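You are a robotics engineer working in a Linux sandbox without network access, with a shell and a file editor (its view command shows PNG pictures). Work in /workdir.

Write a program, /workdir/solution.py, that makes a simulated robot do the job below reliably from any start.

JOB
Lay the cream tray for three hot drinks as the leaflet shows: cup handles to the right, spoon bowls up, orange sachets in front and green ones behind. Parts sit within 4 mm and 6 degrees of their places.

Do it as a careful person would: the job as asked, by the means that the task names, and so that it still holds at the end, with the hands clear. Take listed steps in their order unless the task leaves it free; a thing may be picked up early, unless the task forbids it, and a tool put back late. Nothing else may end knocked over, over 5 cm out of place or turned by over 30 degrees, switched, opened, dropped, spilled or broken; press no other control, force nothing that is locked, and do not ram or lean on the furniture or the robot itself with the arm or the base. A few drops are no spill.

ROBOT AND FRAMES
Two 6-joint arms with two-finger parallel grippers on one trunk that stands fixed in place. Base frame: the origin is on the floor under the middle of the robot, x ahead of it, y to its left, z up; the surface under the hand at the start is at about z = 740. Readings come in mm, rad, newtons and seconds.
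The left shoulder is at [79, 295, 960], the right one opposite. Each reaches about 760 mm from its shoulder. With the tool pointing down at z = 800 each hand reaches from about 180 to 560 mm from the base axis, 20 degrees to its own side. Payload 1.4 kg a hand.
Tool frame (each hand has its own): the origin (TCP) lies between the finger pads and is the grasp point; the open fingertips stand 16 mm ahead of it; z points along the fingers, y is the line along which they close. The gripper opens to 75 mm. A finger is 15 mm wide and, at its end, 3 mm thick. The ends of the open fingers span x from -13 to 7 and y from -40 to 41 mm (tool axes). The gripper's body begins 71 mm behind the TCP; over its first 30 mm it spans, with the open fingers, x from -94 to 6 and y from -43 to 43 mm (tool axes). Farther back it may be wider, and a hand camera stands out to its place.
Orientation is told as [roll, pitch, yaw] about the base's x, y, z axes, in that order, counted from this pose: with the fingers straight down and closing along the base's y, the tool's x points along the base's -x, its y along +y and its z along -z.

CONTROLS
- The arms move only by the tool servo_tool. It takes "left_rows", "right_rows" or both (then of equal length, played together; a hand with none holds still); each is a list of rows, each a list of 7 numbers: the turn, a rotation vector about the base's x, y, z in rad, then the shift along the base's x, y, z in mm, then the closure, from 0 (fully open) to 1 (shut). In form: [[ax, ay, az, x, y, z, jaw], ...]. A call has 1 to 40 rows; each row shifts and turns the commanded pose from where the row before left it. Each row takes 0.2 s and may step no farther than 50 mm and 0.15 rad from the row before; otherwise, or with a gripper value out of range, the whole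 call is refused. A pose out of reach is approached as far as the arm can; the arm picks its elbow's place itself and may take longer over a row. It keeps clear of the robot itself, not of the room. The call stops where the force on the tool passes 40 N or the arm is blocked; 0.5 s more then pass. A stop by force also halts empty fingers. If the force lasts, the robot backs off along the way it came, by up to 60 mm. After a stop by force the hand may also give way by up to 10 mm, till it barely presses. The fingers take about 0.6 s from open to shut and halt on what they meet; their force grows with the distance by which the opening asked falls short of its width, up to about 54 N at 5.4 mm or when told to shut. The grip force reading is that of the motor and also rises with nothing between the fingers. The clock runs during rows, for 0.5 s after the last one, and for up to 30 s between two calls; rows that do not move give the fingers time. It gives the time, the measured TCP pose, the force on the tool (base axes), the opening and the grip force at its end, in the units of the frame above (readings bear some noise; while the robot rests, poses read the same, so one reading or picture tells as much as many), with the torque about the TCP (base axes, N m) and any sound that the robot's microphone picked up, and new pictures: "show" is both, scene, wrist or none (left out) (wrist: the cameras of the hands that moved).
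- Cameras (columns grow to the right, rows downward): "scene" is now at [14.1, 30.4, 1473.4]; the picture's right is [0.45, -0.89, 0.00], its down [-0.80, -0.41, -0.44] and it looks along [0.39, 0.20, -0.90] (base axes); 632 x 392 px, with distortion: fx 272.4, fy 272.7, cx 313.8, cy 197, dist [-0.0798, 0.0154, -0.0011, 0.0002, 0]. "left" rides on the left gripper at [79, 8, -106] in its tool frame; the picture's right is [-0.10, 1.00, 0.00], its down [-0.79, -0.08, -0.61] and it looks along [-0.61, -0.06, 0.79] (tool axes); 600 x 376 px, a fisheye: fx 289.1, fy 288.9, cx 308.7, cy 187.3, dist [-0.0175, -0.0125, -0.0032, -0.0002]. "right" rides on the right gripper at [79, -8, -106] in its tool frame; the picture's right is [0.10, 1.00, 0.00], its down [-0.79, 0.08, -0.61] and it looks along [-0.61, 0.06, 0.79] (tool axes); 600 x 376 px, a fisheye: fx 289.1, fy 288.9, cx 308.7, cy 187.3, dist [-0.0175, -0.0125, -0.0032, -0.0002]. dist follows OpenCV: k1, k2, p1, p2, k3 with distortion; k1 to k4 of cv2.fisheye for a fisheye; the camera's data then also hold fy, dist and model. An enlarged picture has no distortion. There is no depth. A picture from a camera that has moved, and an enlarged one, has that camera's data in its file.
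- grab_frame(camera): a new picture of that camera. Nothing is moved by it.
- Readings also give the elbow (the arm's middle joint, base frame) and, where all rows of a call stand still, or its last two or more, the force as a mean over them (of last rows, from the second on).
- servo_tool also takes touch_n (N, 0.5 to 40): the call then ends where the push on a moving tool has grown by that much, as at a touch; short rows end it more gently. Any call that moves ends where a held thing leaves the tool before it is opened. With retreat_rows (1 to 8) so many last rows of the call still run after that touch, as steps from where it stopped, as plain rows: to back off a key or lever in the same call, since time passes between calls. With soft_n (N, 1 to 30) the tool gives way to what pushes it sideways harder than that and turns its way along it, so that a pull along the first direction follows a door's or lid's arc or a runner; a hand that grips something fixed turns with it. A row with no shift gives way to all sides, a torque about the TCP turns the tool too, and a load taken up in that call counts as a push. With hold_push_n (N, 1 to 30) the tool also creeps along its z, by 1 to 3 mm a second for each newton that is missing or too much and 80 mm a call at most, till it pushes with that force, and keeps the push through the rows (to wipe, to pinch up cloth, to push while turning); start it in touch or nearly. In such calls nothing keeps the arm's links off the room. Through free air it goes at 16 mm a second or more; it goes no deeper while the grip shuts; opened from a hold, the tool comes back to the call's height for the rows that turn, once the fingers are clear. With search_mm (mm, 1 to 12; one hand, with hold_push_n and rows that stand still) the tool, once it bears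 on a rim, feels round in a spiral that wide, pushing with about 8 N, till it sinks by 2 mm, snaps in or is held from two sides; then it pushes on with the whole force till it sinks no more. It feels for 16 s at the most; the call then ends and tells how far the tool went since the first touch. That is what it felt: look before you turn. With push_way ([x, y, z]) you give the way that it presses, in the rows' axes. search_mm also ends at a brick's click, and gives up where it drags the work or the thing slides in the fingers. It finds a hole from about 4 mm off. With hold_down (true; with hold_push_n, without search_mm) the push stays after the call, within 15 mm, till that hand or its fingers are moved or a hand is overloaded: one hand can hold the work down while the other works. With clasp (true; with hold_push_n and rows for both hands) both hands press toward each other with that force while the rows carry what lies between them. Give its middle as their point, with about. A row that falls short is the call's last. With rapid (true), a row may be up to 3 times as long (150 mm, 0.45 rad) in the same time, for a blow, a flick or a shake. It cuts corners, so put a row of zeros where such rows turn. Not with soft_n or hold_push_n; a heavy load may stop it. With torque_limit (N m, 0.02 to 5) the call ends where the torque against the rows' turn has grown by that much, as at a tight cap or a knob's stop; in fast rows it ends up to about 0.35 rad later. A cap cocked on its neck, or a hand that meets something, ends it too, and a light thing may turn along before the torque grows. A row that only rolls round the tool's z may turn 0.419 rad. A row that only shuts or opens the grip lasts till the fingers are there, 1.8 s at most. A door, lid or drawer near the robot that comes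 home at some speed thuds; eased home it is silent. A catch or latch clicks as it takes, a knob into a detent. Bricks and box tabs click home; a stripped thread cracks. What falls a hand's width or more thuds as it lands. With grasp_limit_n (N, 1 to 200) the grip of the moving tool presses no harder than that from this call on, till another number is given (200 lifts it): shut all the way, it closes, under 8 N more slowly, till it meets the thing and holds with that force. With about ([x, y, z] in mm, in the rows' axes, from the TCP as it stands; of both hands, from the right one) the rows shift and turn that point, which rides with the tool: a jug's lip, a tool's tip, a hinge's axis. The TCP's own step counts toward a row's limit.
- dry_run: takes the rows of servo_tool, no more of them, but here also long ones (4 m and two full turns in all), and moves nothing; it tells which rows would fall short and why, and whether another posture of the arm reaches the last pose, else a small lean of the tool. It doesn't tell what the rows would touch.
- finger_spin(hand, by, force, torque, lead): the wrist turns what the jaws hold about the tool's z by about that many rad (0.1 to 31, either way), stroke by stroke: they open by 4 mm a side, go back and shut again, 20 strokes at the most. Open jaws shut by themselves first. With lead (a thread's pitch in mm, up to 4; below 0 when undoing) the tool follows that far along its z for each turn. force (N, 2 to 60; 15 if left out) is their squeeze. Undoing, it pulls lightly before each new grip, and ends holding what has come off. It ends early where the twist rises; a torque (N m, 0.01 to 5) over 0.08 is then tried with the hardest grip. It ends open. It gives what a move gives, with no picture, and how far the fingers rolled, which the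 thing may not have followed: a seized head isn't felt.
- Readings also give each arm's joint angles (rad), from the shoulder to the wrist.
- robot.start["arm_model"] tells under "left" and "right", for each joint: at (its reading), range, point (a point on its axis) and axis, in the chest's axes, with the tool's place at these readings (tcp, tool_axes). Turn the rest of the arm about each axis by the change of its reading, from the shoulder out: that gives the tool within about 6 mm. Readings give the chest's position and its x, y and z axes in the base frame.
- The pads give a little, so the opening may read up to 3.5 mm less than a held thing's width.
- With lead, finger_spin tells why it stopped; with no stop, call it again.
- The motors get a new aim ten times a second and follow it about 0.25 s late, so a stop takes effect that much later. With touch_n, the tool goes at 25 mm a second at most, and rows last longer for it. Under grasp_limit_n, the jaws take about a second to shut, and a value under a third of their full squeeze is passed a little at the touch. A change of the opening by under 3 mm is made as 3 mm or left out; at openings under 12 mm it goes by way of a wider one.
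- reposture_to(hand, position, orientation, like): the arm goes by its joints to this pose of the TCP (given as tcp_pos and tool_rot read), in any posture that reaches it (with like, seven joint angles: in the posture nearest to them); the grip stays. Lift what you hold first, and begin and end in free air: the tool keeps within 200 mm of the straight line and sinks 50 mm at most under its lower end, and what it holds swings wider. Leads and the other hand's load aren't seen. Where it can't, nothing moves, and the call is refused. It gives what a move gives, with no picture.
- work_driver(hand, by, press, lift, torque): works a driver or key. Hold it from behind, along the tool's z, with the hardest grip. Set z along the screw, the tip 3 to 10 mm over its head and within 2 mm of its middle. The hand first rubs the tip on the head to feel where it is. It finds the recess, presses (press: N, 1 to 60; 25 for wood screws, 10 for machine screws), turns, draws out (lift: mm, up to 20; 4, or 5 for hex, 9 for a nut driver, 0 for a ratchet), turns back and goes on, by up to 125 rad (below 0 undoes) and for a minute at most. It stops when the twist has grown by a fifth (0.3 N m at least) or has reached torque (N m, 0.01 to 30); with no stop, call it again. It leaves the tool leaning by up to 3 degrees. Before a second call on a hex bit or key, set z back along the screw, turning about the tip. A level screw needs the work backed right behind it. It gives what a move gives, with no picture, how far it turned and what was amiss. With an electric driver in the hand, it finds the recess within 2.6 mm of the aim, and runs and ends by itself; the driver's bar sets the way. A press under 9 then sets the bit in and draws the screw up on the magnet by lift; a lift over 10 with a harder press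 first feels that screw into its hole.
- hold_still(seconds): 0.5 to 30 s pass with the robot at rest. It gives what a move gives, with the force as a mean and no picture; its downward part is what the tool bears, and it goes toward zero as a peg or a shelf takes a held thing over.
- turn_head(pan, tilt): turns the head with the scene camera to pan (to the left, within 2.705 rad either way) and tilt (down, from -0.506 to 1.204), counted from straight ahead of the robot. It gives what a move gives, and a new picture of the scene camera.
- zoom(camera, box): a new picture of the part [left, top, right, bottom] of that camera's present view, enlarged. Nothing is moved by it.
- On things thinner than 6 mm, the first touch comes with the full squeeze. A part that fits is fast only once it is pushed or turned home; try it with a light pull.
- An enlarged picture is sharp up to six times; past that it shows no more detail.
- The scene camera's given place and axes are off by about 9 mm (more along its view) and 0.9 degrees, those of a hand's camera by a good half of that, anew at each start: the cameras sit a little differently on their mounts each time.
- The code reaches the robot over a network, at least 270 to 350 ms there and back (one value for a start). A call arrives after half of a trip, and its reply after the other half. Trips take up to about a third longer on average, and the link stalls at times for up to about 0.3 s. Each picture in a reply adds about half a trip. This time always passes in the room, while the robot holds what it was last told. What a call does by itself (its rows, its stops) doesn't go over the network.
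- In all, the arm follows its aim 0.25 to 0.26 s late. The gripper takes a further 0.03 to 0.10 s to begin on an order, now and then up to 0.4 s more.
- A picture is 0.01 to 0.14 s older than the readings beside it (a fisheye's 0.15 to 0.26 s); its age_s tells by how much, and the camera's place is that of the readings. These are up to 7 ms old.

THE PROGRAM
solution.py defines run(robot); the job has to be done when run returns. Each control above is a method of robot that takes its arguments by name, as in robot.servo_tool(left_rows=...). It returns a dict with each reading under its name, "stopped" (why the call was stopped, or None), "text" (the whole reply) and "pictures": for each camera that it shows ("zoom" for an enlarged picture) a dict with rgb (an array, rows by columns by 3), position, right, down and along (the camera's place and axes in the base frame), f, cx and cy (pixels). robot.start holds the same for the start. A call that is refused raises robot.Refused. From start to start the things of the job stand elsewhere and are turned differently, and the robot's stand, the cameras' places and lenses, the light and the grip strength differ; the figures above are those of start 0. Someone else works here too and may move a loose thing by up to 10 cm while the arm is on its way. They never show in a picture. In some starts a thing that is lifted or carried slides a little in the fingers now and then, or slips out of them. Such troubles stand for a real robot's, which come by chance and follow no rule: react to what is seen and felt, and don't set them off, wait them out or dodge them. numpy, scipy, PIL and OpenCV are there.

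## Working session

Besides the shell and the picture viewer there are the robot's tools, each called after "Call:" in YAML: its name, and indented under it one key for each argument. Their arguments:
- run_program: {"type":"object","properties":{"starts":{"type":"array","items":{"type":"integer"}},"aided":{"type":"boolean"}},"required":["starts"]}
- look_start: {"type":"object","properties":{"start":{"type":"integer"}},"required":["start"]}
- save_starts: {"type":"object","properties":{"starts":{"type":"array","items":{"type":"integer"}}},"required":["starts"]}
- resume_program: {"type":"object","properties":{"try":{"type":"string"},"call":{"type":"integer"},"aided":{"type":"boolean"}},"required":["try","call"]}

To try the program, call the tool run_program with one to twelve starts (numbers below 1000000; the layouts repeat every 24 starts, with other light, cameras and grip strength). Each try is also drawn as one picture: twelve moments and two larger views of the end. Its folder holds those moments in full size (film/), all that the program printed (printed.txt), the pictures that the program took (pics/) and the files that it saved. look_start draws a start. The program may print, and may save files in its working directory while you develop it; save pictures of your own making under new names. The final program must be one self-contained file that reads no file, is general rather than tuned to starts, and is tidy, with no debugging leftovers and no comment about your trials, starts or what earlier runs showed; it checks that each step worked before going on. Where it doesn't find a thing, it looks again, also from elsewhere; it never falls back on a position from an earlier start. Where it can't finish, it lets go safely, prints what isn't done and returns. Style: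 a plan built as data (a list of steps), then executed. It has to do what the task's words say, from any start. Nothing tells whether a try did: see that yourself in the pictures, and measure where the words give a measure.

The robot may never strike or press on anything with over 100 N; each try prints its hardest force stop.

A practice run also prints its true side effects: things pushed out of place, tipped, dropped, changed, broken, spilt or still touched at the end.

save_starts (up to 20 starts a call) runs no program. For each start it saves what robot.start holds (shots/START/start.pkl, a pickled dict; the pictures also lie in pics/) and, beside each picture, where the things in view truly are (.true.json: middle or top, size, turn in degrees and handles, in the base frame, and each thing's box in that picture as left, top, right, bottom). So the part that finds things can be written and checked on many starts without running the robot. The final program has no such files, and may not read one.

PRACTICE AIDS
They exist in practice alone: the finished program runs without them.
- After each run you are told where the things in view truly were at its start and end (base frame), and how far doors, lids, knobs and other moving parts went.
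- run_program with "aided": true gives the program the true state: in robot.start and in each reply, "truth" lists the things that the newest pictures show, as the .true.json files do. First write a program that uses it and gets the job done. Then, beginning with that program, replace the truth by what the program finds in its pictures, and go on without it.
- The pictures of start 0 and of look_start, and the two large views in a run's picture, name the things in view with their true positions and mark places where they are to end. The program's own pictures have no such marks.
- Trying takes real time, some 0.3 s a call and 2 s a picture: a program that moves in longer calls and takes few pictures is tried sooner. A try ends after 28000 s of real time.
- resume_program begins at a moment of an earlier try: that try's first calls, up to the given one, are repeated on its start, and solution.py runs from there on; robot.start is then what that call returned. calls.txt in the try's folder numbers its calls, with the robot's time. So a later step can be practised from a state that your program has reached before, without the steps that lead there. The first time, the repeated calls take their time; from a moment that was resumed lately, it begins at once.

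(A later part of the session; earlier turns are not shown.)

View /workdir/m.png

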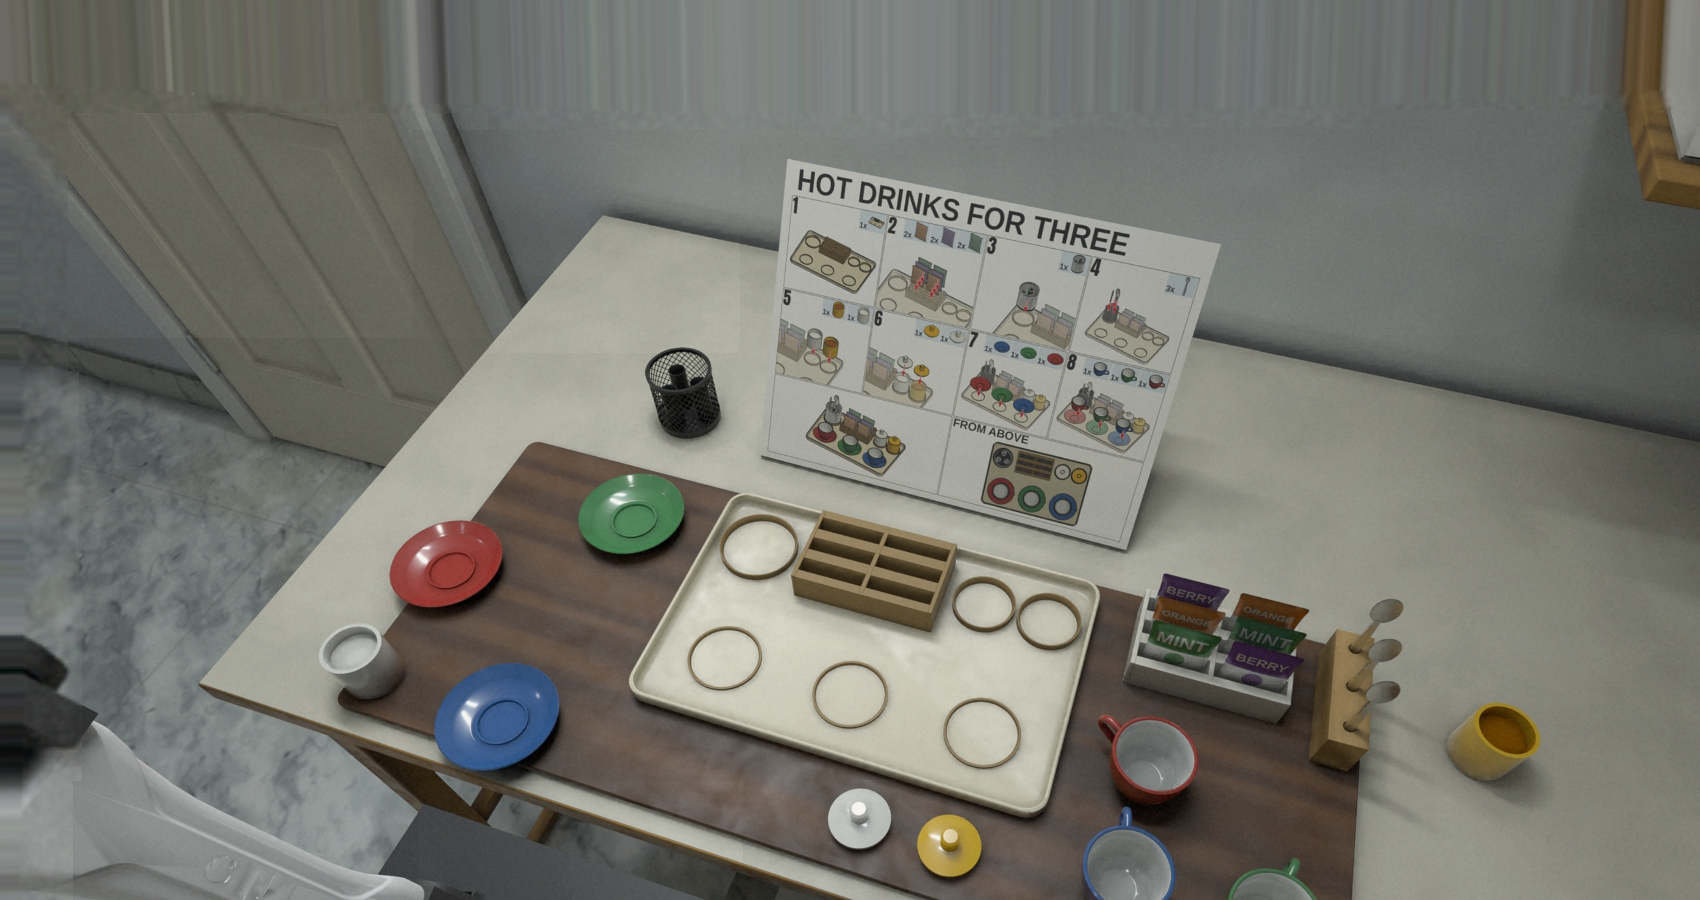

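Call:
run_program:
  starts: [13,14,15,16,17,18,19,20,21,22,23]
  aided: true

```text
start 13: the program ran to its end; ended at 21 s after 23 calls; force stops 0; side effects: none; picture: runs/012_start13/film.png
truly, at the start (base frame, mm): cream guest tray middle [470.0, 120.0, 768.0], turned -90.0 degrees; red saucer middle [410.0, 515.0, 759.0], turned -90.0 degrees; red cup middle [416.0, -145.0, 775.0], turned 60.0 degrees; green saucer middle [715.0, 419.0, 750.0], turned 171.0 degrees; green cup middle [317.0, -268.0, 775.0], turned -15.0 degrees; blue saucer middle [315.0, 405.0, 759.0], turned -90.0 degrees; blue cup middle [317.0, -150.0, 775.0], turned 10.0 degrees; small mesh holder middle [533.0, 592.0, 783.0], turned 5.0 degrees; little spoon middle [494.0, -312.0, 814.0], turned -90.0 degrees; little spoon middle [536.0, -312.0, 814.0], turned -90.0 degrees; little spoon middle [578.0, -312.0, 814.0], turned -90.0 degrees; green sachet middle [548.0, -227.0, 794.0], turned -90.0 degrees; green sachet middle [521.0, -157.0, 794.0], turned -90.0 degrees; purple sachet middle [575.0, -157.0, 794.0], turned -90.0 degrees; purple sachet middle [521.0, -227.0, 794.0], turned -90.0 degrees; orange sachet middle [575.0, -227.0, 794.0], turned -90.0 degrees
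truly, at the end (base frame, mm): cream guest tray middle [470.0, 120.0, 768.0], turned -90.0 degrees; red saucer middle [410.0, 515.0, 759.0], turned -90.0 degrees; red cup middle [416.0, -145.0, 775.0], turned 60.0 degrees; green saucer middle [715.0, 419.0, 750.0], turned 171.0 degrees; green cup middle [317.0, -268.0, 775.0], turned -15.0 degrees; blue saucer middle [315.0, 405.0, 759.0], turned -90.0 degrees; blue cup middle [317.0, -150.0, 775.0], turned 10.0 degrees; small mesh holder middle [533.0, 592.0, 783.0], turned 5.0 degrees; little spoon middle [494.0, -312.0, 814.0], turned -90.0 degrees; little spoon middle [536.0, -312.0, 814.0], turned -90.0 degrees; little spoon middle [578.0, -312.0, 814.0], turned -90.0 degrees; green sachet middle [548.0, -227.0, 794.0], turned -90.0 degrees; green sachet middle [521.0, -157.0, 794.0], turned -90.0 degrees; purple sachet middle [575.0, -157.0, 794.0], turned -90.0 degrees; purple sachet middle [521.0, -227.0, 794.0], turned -90.0 degrees; orange sachet middle [575.0, -227.0, 794.0], turned -90.0 degrees

start 14: the program ran to its end; ended at 20 s after 23 calls; force stops 0; side effects: none; picture: runs/012_start14/film.png
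truly, at the start (base frame, mm): cream guest tray middle [470.0, 141.0, 768.0], turned -90.0 degrees; red saucer middle [414.0, 591.0, 759.0], turned -174.0 degrees; red cup middle [415.0, -124.0, 775.0], turned 60.0 degrees; green saucer middle [535.0, 431.0, 759.0], turned -90.0 degrees; green cup middle [316.0, -247.0, 775.0], turned -15.0 degrees; blue saucer middle [315.0, 426.0, 759.0], turned -90.0 degrees; blue cup middle [316.0, -129.0, 775.0], turned 10.0 degrees; small mesh holder middle [664.0, 544.0, 776.0], turned 55.0 degrees; little spoon middle [493.0, -291.0, 814.0], turned -90.0 degrees; little spoon middle [535.0, -291.0, 814.0], turned -90.0 degrees; little spoon middle [577.0, -291.0, 814.0], turned -90.0 degrees; green sachet middle [547.0, -206.0, 794.0], turned -90.0 degrees; green sachet middle [520.0, -136.0, 794.0], turned -90.0 degrees; purple sachet middle [574.0, -136.0, 794.0], turned -90.0 degrees; purple sachet middle [520.0, -206.0, 794.0], turned -90.0 degrees; orange sachet middle [574.0, -206.0, 794.0], turned -90.0 degrees
truly, at the end (base frame, mm): cream guest tray middle [470.0, 141.0, 768.0], turned -90.0 degrees; red saucer middle [414.0, 591.0, 759.0], turned -174.0 degrees; red cup middle [415.0, -124.0, 775.0], turned 60.0 degrees; green saucer middle [535.0, 431.0, 759.0], turned -90.0 degrees; green cup middle [316.0, -247.0, 775.0], turned -15.0 degrees; blue saucer middle [315.0, 426.0, 759.0], turned -90.0 degrees; blue cup middle [316.0, -129.0, 775.0], turned 10.0 degrees; small mesh holder middle [664.0, 544.0, 776.0], turned 55.0 degrees; little spoon middle [493.0, -291.0, 814.0], turned -90.0 degrees; little spoon middle [535.0, -291.0, 814.0], turned -90.0 degrees; little spoon middle [577.0, -291.0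, 814.0], turned -90.0 degrees; green sachet middle [547.0, -206.0, 794.0], turned -90.0 degrees; green sachet middle [520.0, -136.0, 794.0], turned -90.0 degrees; purple sachet middle [574.0, -136.0, 794.0], turned -90.0 degrees; purple sachet middle [520.0, -206.0, 794.0], turned -90.0 degrees; orange sachet middle [574.0, -206.0, 794.0], turned -90.0 degrees

start 15: the program ran to its end; ended at 20 s after 23 calls; force stops 0; side effects: none; picture: runs/012_start15/film.png
truly, at the start (base frame, mm): cream guest tray middle [420.0, 270.0, 768.0], turned -90.0 degrees; red saucer middle [388.0, 711.0, 759.0], turned -53.0 degrees; red cup middle [366.0, 5.0, 775.0], turned 60.0 degrees; green saucer middle [485.0, 560.0, 759.0], turned -90.0 degrees; green cup middle [263.0, -137.0, 775.0], turned -69.0 degrees; blue saucer middle [265.0, 555.0, 759.0], turned -90.0 degrees; blue cup middle [267.0, 0.0, 775.0], turned 10.0 degrees; small mesh holder middle [588.0, 730.0, 781.0], turned -1.0 degrees; little spoon middle [444.0, -162.0, 814.0], turned -90.0 degrees; little spoon middle [486.0, -162.0, 814.0], turned -90.0 degrees; little spoon middle [528.0, -162.0, 814.0], turned -90.0 degrees; green sachet middle [498.0, -77.0, 794.0], turned -90.0 degrees; green sachet middle [471.0, -7.0, 794.0], turned -90.0 degrees; purple sachet middle [525.0, -7.0, 794.0], turned -90.0 degrees; purple sachet middle [471.0, -77.0, 794.0], turned -90.0 degrees; orange sachet middle [525.0, -77.0, 794.0], turned -90.0 degrees
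truly, at the end (base frame, mm): cream guest tray middle [420.0, 270.0, 768.0], turned -90.0 degrees; red saucer middle [388.0, 711.0, 759.0], turned -53.0 degrees; red cup middle [366.0, 5.0, 775.0], turned 60.0 degrees; green saucer middle [485.0, 560.0, 759.0], turned -90.0 degrees; green cup middle [263.0, -137.0, 775.0], turned -69.0 degrees; blue saucer middle [265.0, 555.0, 759.0], turned -90.0 degrees; blue cup middle [267.0, 0.0, 775.0], turned 10.0 degrees; small mesh holder middle [588.0, 730.0, 781.0], turned -1.0 degrees; little spoon middle [444.0, -162.0, 814.0], turned -90.0 degrees; little spoon middle [486.0, -162.0, 814.0], turned -90.0 degrees; little spoon middle [528.0, -162.0, 814.0], turned -90.0 degrees; green sachet middle [498.0, -77.0, 794.0], turned -90.0 degrees; green sachet middle [471.0, -7.0, 794.0], turned -90.0 degrees; purple sachet middle [525.0, -7.0, 794.0], turned -90.0 degrees; purple sachet middle [471.0, -77.0, 794.0], turned -90.0 degrees; orange sachet middle [525.0, -77.0, 794.0], turned -90.0 degrees

start 16: the program ran to its end; ended at 20 s after 23 calls; force stops 0; side effects: none; picture: runs/012_start16/film.png
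truly, at the start (base frame, mm): cream guest tray middle [418.0, 208.0, 768.0], turned -90.0 degrees; red saucer middle [364.0, 655.0, 759.0], turned 178.0 degrees; red cup middle [365.0, -57.0, 775.0], turned 60.0 degrees; green saucer middle [469.0, 487.0, 759.0], turned 88.0 degrees; green cup middle [266.0, -180.0, 775.0], turned -15.0 degrees; blue saucer middle [282.0, 497.0, 759.0], turned 109.0 degrees; blue cup middle [266.0, -62.0, 775.0], turned 10.0 degrees; small mesh holder middle [582.0, 608.0, 781.0], turned 97.0 degrees; little spoon middle [443.0, -224.0, 814.0], turned -90.0 degrees; little spoon middle [485.0, -224.0, 814.0], turned -90.0 degrees; little spoon middle [527.0, -224.0, 814.0], turned -90.0 degrees; green sachet middle [497.0, -139.0, 794.0], turned -90.0 degrees; green sachet middle [470.0, -69.0, 794.0], turned -90.0 degrees; purple sachet middle [524.0, -68.0, 794.0], turned -90.0 degrees; purple sachet middle [470.0, -139.0, 794.0], turned -90.0 degrees; orange sachet middle [524.0, -138.0, 794.0], turned -90.0 degrees
truly, at the end (base frame, mm): cream guest tray middle [418.0, 208.0, 768.0], turned -90.0 degrees; red saucer middle [364.0, 655.0, 759.0], turned 178.0 degrees; red cup middle [365.0, -57.0, 775.0], turned 60.0 degrees; green saucer middle [469.0, 487.0, 759.0], turned 88.0 degrees; green cup middle [266.0, -180.0, 775.0], turned -15.0 degrees; blue saucer middle [282.0, 497.0, 759.0], turned 109.0 degrees; blue cup middle [266.0, -62.0, 775.0], turned 10.0 degrees; small mesh holder middle [582.0, 608.0, 781.0], turned 97.0 degrees; little spoon middle [443.0, -224.0, 814.0], turned -90.0 degrees; little spoon middle [485.0, -224.0, 814.0], turned -90.0 degrees; little spoon middle [527.0, -224.0, 814.0], turned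 -90.0 degrees; green sachet middle [497.0, -139.0, 794.0], turned -90.0 degrees; green sachet middle [470.0, -69.0, 794.0], turned -90.0 degrees; purple sachet middle [524.0, -68.0, 794.0], turned -90.0 degrees; purple sachet middle [470.0, -139.0, 794.0], turned -90.0 degrees; orange sachet middle [524.0, -138.0, 794.0], turned -90.0 degrees

start 17: the program ran to its end; ended at 20 s after 23 calls; force stops 0; side effects: none; picture: runs/012_start17/film.png
truly, at the start (base frame, mm): cream guest tray middle [420.0, 270.0, 768.0], turned -90.0 degrees; red saucer middle [365.0, 715.0, 759.0], turned 119.0 degrees; red cup middle [366.0, 5.0, 775.0], turned 60.0 degrees; green saucer middle [569.0, 580.0, 757.0], turned -16.0 degrees; green cup middle [266.0, -118.0, 775.0], turned -15.0 degrees; blue saucer middle [265.0, 555.0, 759.0], turned -90.0 degrees; blue cup middle [267.0, 0.0, 775.0], turned 10.0 degrees; small mesh holder middle [501.0, 717.0, 785.0], turned -171.0 degrees; little spoon middle [444.0, -162.0, 814.0], turned -90.0 degrees; little spoon middle [486.0, -162.0, 814.0], turned -90.0 degrees; little spoon middle [528.0, -162.0, 814.0], turned -90.0 degrees; green sachet middle [498.0, -77.0, 794.0], turned -90.0 degrees; green sachet middle [471.0, -7.0, 794.0], turned -90.0 degrees; purple sachet middle [525.0, -7.0, 794.0], turned -90.0 degrees; purple sachet middle [471.0, -77.0, 794.0], turned -90.0 degrees; orange sachet middle [525.0, -77.0, 794.0], turned -90.0 degrees
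truly, at the end (base frame, mm): cream guest tray middle [420.0, 270.0, 768.0], turned -90.0 degrees; red saucer middle [365.0, 715.0, 759.0], turned 119.0 degrees; red cup middle [366.0, 5.0, 775.0], turned 60.0 degrees; green saucer middle [569.0, 580.0, 757.0], turned -16.0 degrees; green cup middle [266.0, -118.0, 775.0], turned -15.0 degrees; blue saucer middle [265.0, 555.0, 759.0], turned -90.0 degrees; blue cup middle [267.0, 0.0, 775.0], turned 10.0 degrees; small mesh holder middle [501.0, 717.0, 785.0], turned -171.0 degrees; little spoon middle [444.0, -162.0, 814.0], turned -90.0 degrees; little spoon middle [486.0, -162.0, 814.0], turned -90.0 degrees; little spoon middle [528.0, -162.0, 814.0], turned -90.0 degrees; green sachet middle [498.0, -77.0, 794.0], turned -90.0 degrees; green sachet middle [471.0, -7.0, 794.0], turned -90.0 degrees; purple sachet middle [525.0, -7.0, 794.0], turned -90.0 degrees; purple sachet middle [471.0, -77.0, 794.0], turned -90.0 degrees; orange sachet middle [525.0, -77.0, 794.0], turned -90.0 degrees

start 18: the program ran to its end; ended at 20 s after 23 calls; force stops 0; side effects: none; picture: runs/012_start18/film.png
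truly, at the start (base frame, mm): cream guest tray middle [420.0, 120.0, 768.0], turned -90.0 degrees; red saucer middle [383.0, 589.0, 757.0], turned 153.0 degrees; red cup middle [366.0, -145.0, 775.0], turned 60.0 degrees; green saucer middle [485.0, 410.0, 759.0], turned -90.0 degrees; green cup middle [266.0, -268.0, 775.0], turned -15.0 degrees; blue saucer middle [287.0, 421.0, 759.0], turned 110.0 degrees; blue cup middle [267.0, -150.0, 775.0], turned 10.0 degrees; small mesh holder middle [534.0, 628.0, 776.0], turned -21.0 degrees; little spoon middle [443.0, -312.0, 814.0], turned -90.0 degrees; little spoon middle [485.0, -312.0, 814.0], turned -90.0 degrees; little spoon middle [527.0, -312.0, 814.0], turned -90.0 degrees; green sachet middle [498.0, -227.0, 794.0], turned -90.0 degrees; green sachet middle [471.0, -157.0, 794.0], turned -90.0 degrees; purple sachet middle [525.0, -157.0, 794.0], turned -90.0 degrees; purple sachet middle [471.0, -227.0, 794.0], turned -90.0 degrees; orange sachet middle [525.0, -227.0, 794.0], turned -90.0 degrees
truly, at the end (base frame, mm): cream guest tray middle [420.0, 120.0, 768.0], turned -90.0 degrees; red saucer middle [383.0, 589.0, 757.0], turned 153.0 degrees; red cup middle [366.0, -145.0, 775.0], turned 60.0 degrees; green saucer middle [485.0, 410.0, 759.0], turned -90.0 degrees; green cup middle [266.0, -268.0, 775.0], turned -15.0 degrees; blue saucer middle [287.0, 421.0, 759.0], turned 110.0 degrees; blue cup middle [267.0, -150.0, 775.0], turned 10.0 degrees; small mesh holder middle [534.0, 628.0, 776.0], turned -21.0 degrees; little spoon middle [443.0, -312.0, 814.0], turned -90.0 degrees; little spoon middle [485.0, -312.0, 814.0], turned -90.0 degrees; little spoon middle [527.0, -312.0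, 814.0], turned -90.0 degrees; green sachet middle [498.0, -227.0, 794.0], turned -90.0 degrees; green sachet middle [471.0, -157.0, 794.0], turned -90.0 degrees; purple sachet middle [525.0, -157.0, 794.0], turned -90.0 degrees; purple sachet middle [471.0, -227.0, 794.0], turned -90.0 degrees; orange sachet middle [525.0, -227.0, 794.0], turned -90.0 degrees

start 19: the program ran to its end; ended at 20 s after 23 calls; force stops 0; side effects: none; picture: runs/012_start19/film.png
truly, at the start (base frame, mm): cream guest tray middle [468.0, 241.0, 768.0], turned -89.0 degrees; red saucer middle [480.0, 780.0, 750.0], turned -91.0 degrees; red cup middle [417.0, -25.0, 775.0], turned 61.0 degrees; green saucer middle [502.0, 512.0, 759.0], turned 92.0 degrees; green cup middle [319.0, -149.0, 775.0], turned -14.0 degrees; blue saucer middle [311.0, 524.0, 759.0], turned -89.0 degrees; blue cup middle [318.0, -31.0, 775.0], turned 11.0 degrees; small mesh holder middle [700.0, 599.0, 776.0], turned -65.0 degrees; little spoon middle [496.0, -191.0, 814.0], turned -89.0 degrees; little spoon middle [538.0, -191.0, 814.0], turned -89.0 degrees; little spoon middle [580.0, -190.0, 814.0], turned -89.0 degrees; green sachet middle [550.0, -106.0, 794.0], turned -89.0 degrees; green sachet middle [522.0, -36.0, 794.0], turned -89.0 degrees; purple sachet middle [576.0, -35.0, 794.0], turned -89.0 degrees; purple sachet middle [523.0, -106.0, 794.0], turned -89.0 degrees; orange sachet middle [577.0, -105.0, 794.0], turned -89.0 degrees
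truly, at the end (base frame, mm): cream guest tray middle [468.0, 241.0, 768.0], turned -89.0 degrees; red saucer middle [480.0, 780.0, 750.0], turned -91.0 degrees; red cup middle [417.0, -25.0, 775.0], turned 61.0 degrees; green saucer middle [502.0, 512.0, 759.0], turned 92.0 degrees; green cup middle [319.0, -149.0, 775.0], turned -14.0 degrees; blue saucer middle [311.0, 524.0, 759.0], turned -89.0 degrees; blue cup middle [318.0, -31.0, 775.0], turned 11.0 degrees; small mesh holder middle [700.0, 599.0, 776.0], turned -65.0 degrees; little spoon middle [496.0, -191.0, 814.0], turned -89.0 degrees; little spoon middle [538.0, -191.0, 814.0], turned -89.0 degrees; little spoon middle [580.0, -190.0, 814.0], turned -89.0 degrees; green sachet middle [550.0, -106.0, 794.0], turned -89.0 degrees; green sachet middle [522.0, -36.0, 794.0], turned -89.0 degrees; purple sachet middle [576.0, -35.0, 794.0], turned -89.0 degrees; purple sachet middle [523.0, -106.0, 794.0], turned -89.0 degrees; orange sachet middle [577.0, -105.0, 794.0], turned -89.0 degrees

start 20: the program ran to its end; ended at 21 s after 23 calls; force stops 0; side effects: none; picture: runs/012_start20/film.png
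truly, at the start (base frame, mm): cream guest tray middle [420.0, 170.0, 768.0], turned -90.0 degrees; red saucer middle [371.0, 596.0, 759.0], turned -10.0 degrees; red cup middle [366.0, -95.0, 775.0], turned 60.0 degrees; green saucer middle [570.0, 451.0, 757.0], turned -86.0 degrees; green cup middle [267.0, -218.0, 775.0], turned -15.0 degrees; blue saucer middle [265.0, 455.0, 759.0], turned -90.0 degrees; blue cup middle [267.0, -100.0, 775.0], turned 10.0 degrees; small mesh holder middle [557.0, 622.0, 785.0], turned -111.0 degrees; little spoon middle [444.0, -262.0, 814.0], turned -90.0 degrees; little spoon middle [486.0, -262.0, 814.0], turned -90.0 degrees; little spoon middle [528.0, -262.0, 814.0], turned -90.0 degrees; green sachet middle [498.0, -177.0, 794.0], turned -90.0 degrees; green sachet middle [471.0, -107.0, 794.0], turned -90.0 degrees; purple sachet middle [525.0, -107.0, 794.0], turned -90.0 degrees; purple sachet middle [471.0, -177.0, 794.0], turned -90.0 degrees; orange sachet middle [525.0, -177.0, 794.0], turned -90.0 degrees
truly, at the end (base frame, mm): cream guest tray middle [420.0, 170.0, 768.0], turned -90.0 degrees; red saucer middle [371.0, 596.0, 759.0], turned -10.0 degrees; red cup middle [366.0, -95.0, 775.0], turned 60.0 degrees; green saucer middle [570.0, 451.0, 757.0], turned -86.0 degrees; green cup middle [267.0, -218.0, 775.0], turned -15.0 degrees; blue saucer middle [265.0, 455.0, 759.0], turned -90.0 degrees; blue cup middle [267.0, -100.0, 775.0], turned 10.0 degrees; small mesh holder middle [557.0, 622.0, 785.0], turned -111.0 degrees; little spoon middle [444.0, -262.0, 814.0], turned -90.0 degrees; little spoon middle [486.0, -262.0, 814.0], turned -90.0 degrees; little spoon middle [528.0, -262.0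, 814.0], turned -90.0 degrees; green sachet middle [498.0, -177.0, 794.0], turned -90.0 degrees; green sachet middle [471.0, -107.0, 794.0], turned -90.0 degrees; purple sachet middle [525.0, -107.0, 794.0], turned -90.0 degrees; purple sachet middle [471.0, -177.0, 794.0], turned -90.0 degrees; orange sachet middle [525.0, -177.0, 794.0], turned -90.0 degrees

start 21: the program ran to its end; ended at 21 s after 23 calls; force stops 0; side effects: none; picture: runs/012_start21/film.png
truly, at the start (base frame, mm): cream guest tray middle [420.0, 270.0, 768.0], turned -90.0 degrees; red saucer middle [360.0, 665.0, 759.0], turned -90.0 degrees; red cup middle [366.0, 5.0, 775.0], turned 60.0 degrees; green saucer middle [485.0, 560.0, 759.0], turned -90.0 degrees; green cup middle [266.0, -118.0, 775.0], turned -15.0 degrees; blue saucer middle [265.0, 555.0, 759.0], turned -90.0 degrees; blue cup middle [267.0, 0.0, 775.0], turned 10.0 degrees; small mesh holder middle [726.0, 599.0, 776.0], turned 44.0 degrees; little spoon middle [444.0, -162.0, 814.0], turned -90.0 degrees; little spoon middle [486.0, -162.0, 814.0], turned -90.0 degrees; little spoon middle [528.0, -162.0, 814.0], turned -90.0 degrees; green sachet middle [498.0, -77.0, 794.0], turned -90.0 degrees; green sachet middle [471.0, -7.0, 794.0], turned -90.0 degrees; purple sachet middle [525.0, -7.0, 794.0], turned -90.0 degrees; purple sachet middle [471.0, -77.0, 794.0], turned -90.0 degrees; orange sachet middle [525.0, -77.0, 794.0], turned -90.0 degrees
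truly, at the end (base frame, mm): cream guest tray middle [420.0, 270.0, 768.0], turned -90.0 degrees; red saucer middle [360.0, 665.0, 759.0], turned -90.0 degrees; red cup middle [366.0, 5.0, 775.0], turned 60.0 degrees; green saucer middle [485.0, 560.0, 759.0], turned -90.0 degrees; green cup middle [266.0, -118.0, 775.0], turned -15.0 degrees; blue saucer middle [265.0, 555.0, 759.0], turned -90.0 degrees; blue cup middle [267.0, 0.0, 775.0], turned 10.0 degrees; small mesh holder middle [726.0, 599.0, 776.0], turned 44.0 degrees; little spoon middle [444.0, -162.0, 814.0], turned -90.0 degrees; little spoon middle [486.0, -162.0, 814.0], turned -90.0 degrees; little spoon middle [528.0, -162.0, 814.0], turned -90.0 degrees; green sachet middle [498.0, -77.0, 794.0], turned -90.0 degrees; green sachet middle [471.0, -7.0, 794.0], turned -90.0 degrees; purple sachet middle [525.0, -7.0, 794.0], turned -90.0 degrees; purple sachet middle [471.0, -77.0, 794.0], turned -90.0 degrees; orange sachet middle [525.0, -77.0, 794.0], turned -90.0 degrees

start 22: the program ran to its end; ended at 20 s after 23 calls; force stops 0; side effects: none; picture: runs/012_start22/film.png
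truly, at the start (base frame, mm): cream guest tray middle [470.0, 133.0, 768.0], turned -90.0 degrees; red saucer middle [380.0, 605.0, 757.0], turned -128.0 degrees; red cup middle [415.0, -132.0, 775.0], turned 60.0 degrees; green saucer middle [536.0, 423.0, 759.0], turned -90.0 degrees; green cup middle [315.0, -255.0, 775.0], turned -15.0 degrees; blue saucer middle [374.0, 422.0, 759.0], turned -122.0 degrees; blue cup middle [316.0, -136.0, 775.0], turned 10.0 degrees; small mesh holder middle [625.0, 537.0, 783.0], turned 69.0 degrees; little spoon middle [492.0, -299.0, 814.0], turned -90.0 degrees; little spoon middle [534.0, -299.0, 814.0], turned -90.0 degrees; little spoon middle [576.0, -299.0, 814.0], turned -90.0 degrees; green sachet middle [547.0, -214.0, 794.0], turned -90.0 degrees; green sachet middle [520.0, -144.0, 794.0], turned -90.0 degrees; purple sachet middle [574.0, -144.0, 794.0], turned -90.0 degrees; purple sachet middle [520.0, -214.0, 794.0], turned -90.0 degrees; orange sachet middle [574.0, -214.0, 794.0], turned -90.0 degrees
truly, at the end (base frame, mm): cream guest tray middle [470.0, 133.0, 768.0], turned -90.0 degrees; red saucer middle [380.0, 605.0, 757.0], turned -128.0 degrees; red cup middle [415.0, -132.0, 775.0], turned 60.0 degrees; green saucer middle [536.0, 423.0, 759.0], turned -90.0 degrees; green cup middle [315.0, -255.0, 775.0], turned -15.0 degrees; blue saucer middle [374.0, 422.0, 759.0], turned -122.0 degrees; blue cup middle [316.0, -136.0, 775.0], turned 10.0 degrees; small mesh holder middle [625.0, 537.0, 783.0], turned 69.0 degrees; little spoon middle [492.0, -299.0, 814.0], turned -90.0 degrees; little spoon middle [534.0, -299.0, 814.0], turned -90.0 degrees; little spoon middle [576.0, -299.0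, 814.0], turned -90.0 degrees; green sachet middle [547.0, -214.0, 794.0], turned -90.0 degrees; green sachet middle [520.0, -144.0, 794.0], turned -90.0 degrees; purple sachet middle [574.0, -144.0, 794.0], turned -90.0 degrees; purple sachet middle [520.0, -214.0, 794.0], turned -90.0 degrees; orange sachet middle [574.0, -214.0, 794.0], turned -90.0 degrees

start 23: the program ran to its end; ended at 21 s after 23 calls; force stops 0; side effects: none; picture: runs/012_start23/film.png
truly, at the start (base frame, mm): cream guest tray middle [470.0, 220.0, 768.0], turned -90.0 degrees; red saucer middle [410.0, 615.0, 759.0], turned -90.0 degrees; red cup middle [416.0, -45.0, 775.0], turned 60.0 degrees; green saucer middle [578.0, 554.0, 759.0], turned 57.0 degrees; green cup middle [287.0, -181.0, 775.0], turned -94.0 degrees; blue saucer middle [315.0, 505.0, 759.0], turned -90.0 degrees; blue cup middle [317.0, -50.0, 775.0], turned 10.0 degrees; small mesh holder middle [473.0, 733.0, 776.0], turned -7.0 degrees; little spoon middle [493.0, -212.0, 814.0], turned -90.0 degrees; little spoon middle [535.0, -212.0, 814.0], turned -90.0 degrees; little spoon middle [577.0, -212.0, 814.0], turned -90.0 degrees; green sachet middle [548.0, -127.0, 794.0], turned -90.0 degrees; green sachet middle [521.0, -57.0, 794.0], turned -90.0 degrees; purple sachet middle [575.0, -57.0, 794.0], turned -90.0 degrees; purple sachet middle [521.0, -127.0, 794.0], turned -90.0 degrees; orange sachet middle [575.0, -127.0, 794.0], turned -90.0 degrees
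truly, at the end (base frame, mm): cream guest tray middle [470.0, 220.0, 768.0], turned -90.0 degrees; red saucer middle [410.0, 615.0, 759.0], turned -90.0 degrees; red cup middle [416.0, -45.0, 775.0], turned 60.0 degrees; green saucer middle [578.0, 554.0, 759.0], turned 57.0 degrees; green cup middle [287.0, -181.0, 775.0], turned -94.0 degrees; blue saucer middle [315.0, 505.0, 759.0], turned -90.0 degrees; blue cup middle [317.0, -50.0, 775.0], turned 10.0 degrees; small mesh holder middle [473.0, 733.0, 776.0], turned -7.0 degrees; little spoon middle [493.0, -212.0, 814.0], turned -90.0 degrees; little spoon middle [535.0, -212.0, 814.0], turned -90.0 degrees; little spoon middle [577.0, -212.0, 814.0], turned -90.0 degrees; green sachet middle [548.0, -127.0, 794.0], turned -90.0 degrees; green sachet middle [521.0, -57.0, 794.0], turned -90.0 degrees; purple sachet middle [575.0, -57.0, 794.0], turned -90.0 degrees; purple sachet middle [521.0, -127.0, 794.0], turned -90.0 degrees; orange sachet middle [575.0, -127.0, 794.0], turned -90.0 degrees
```

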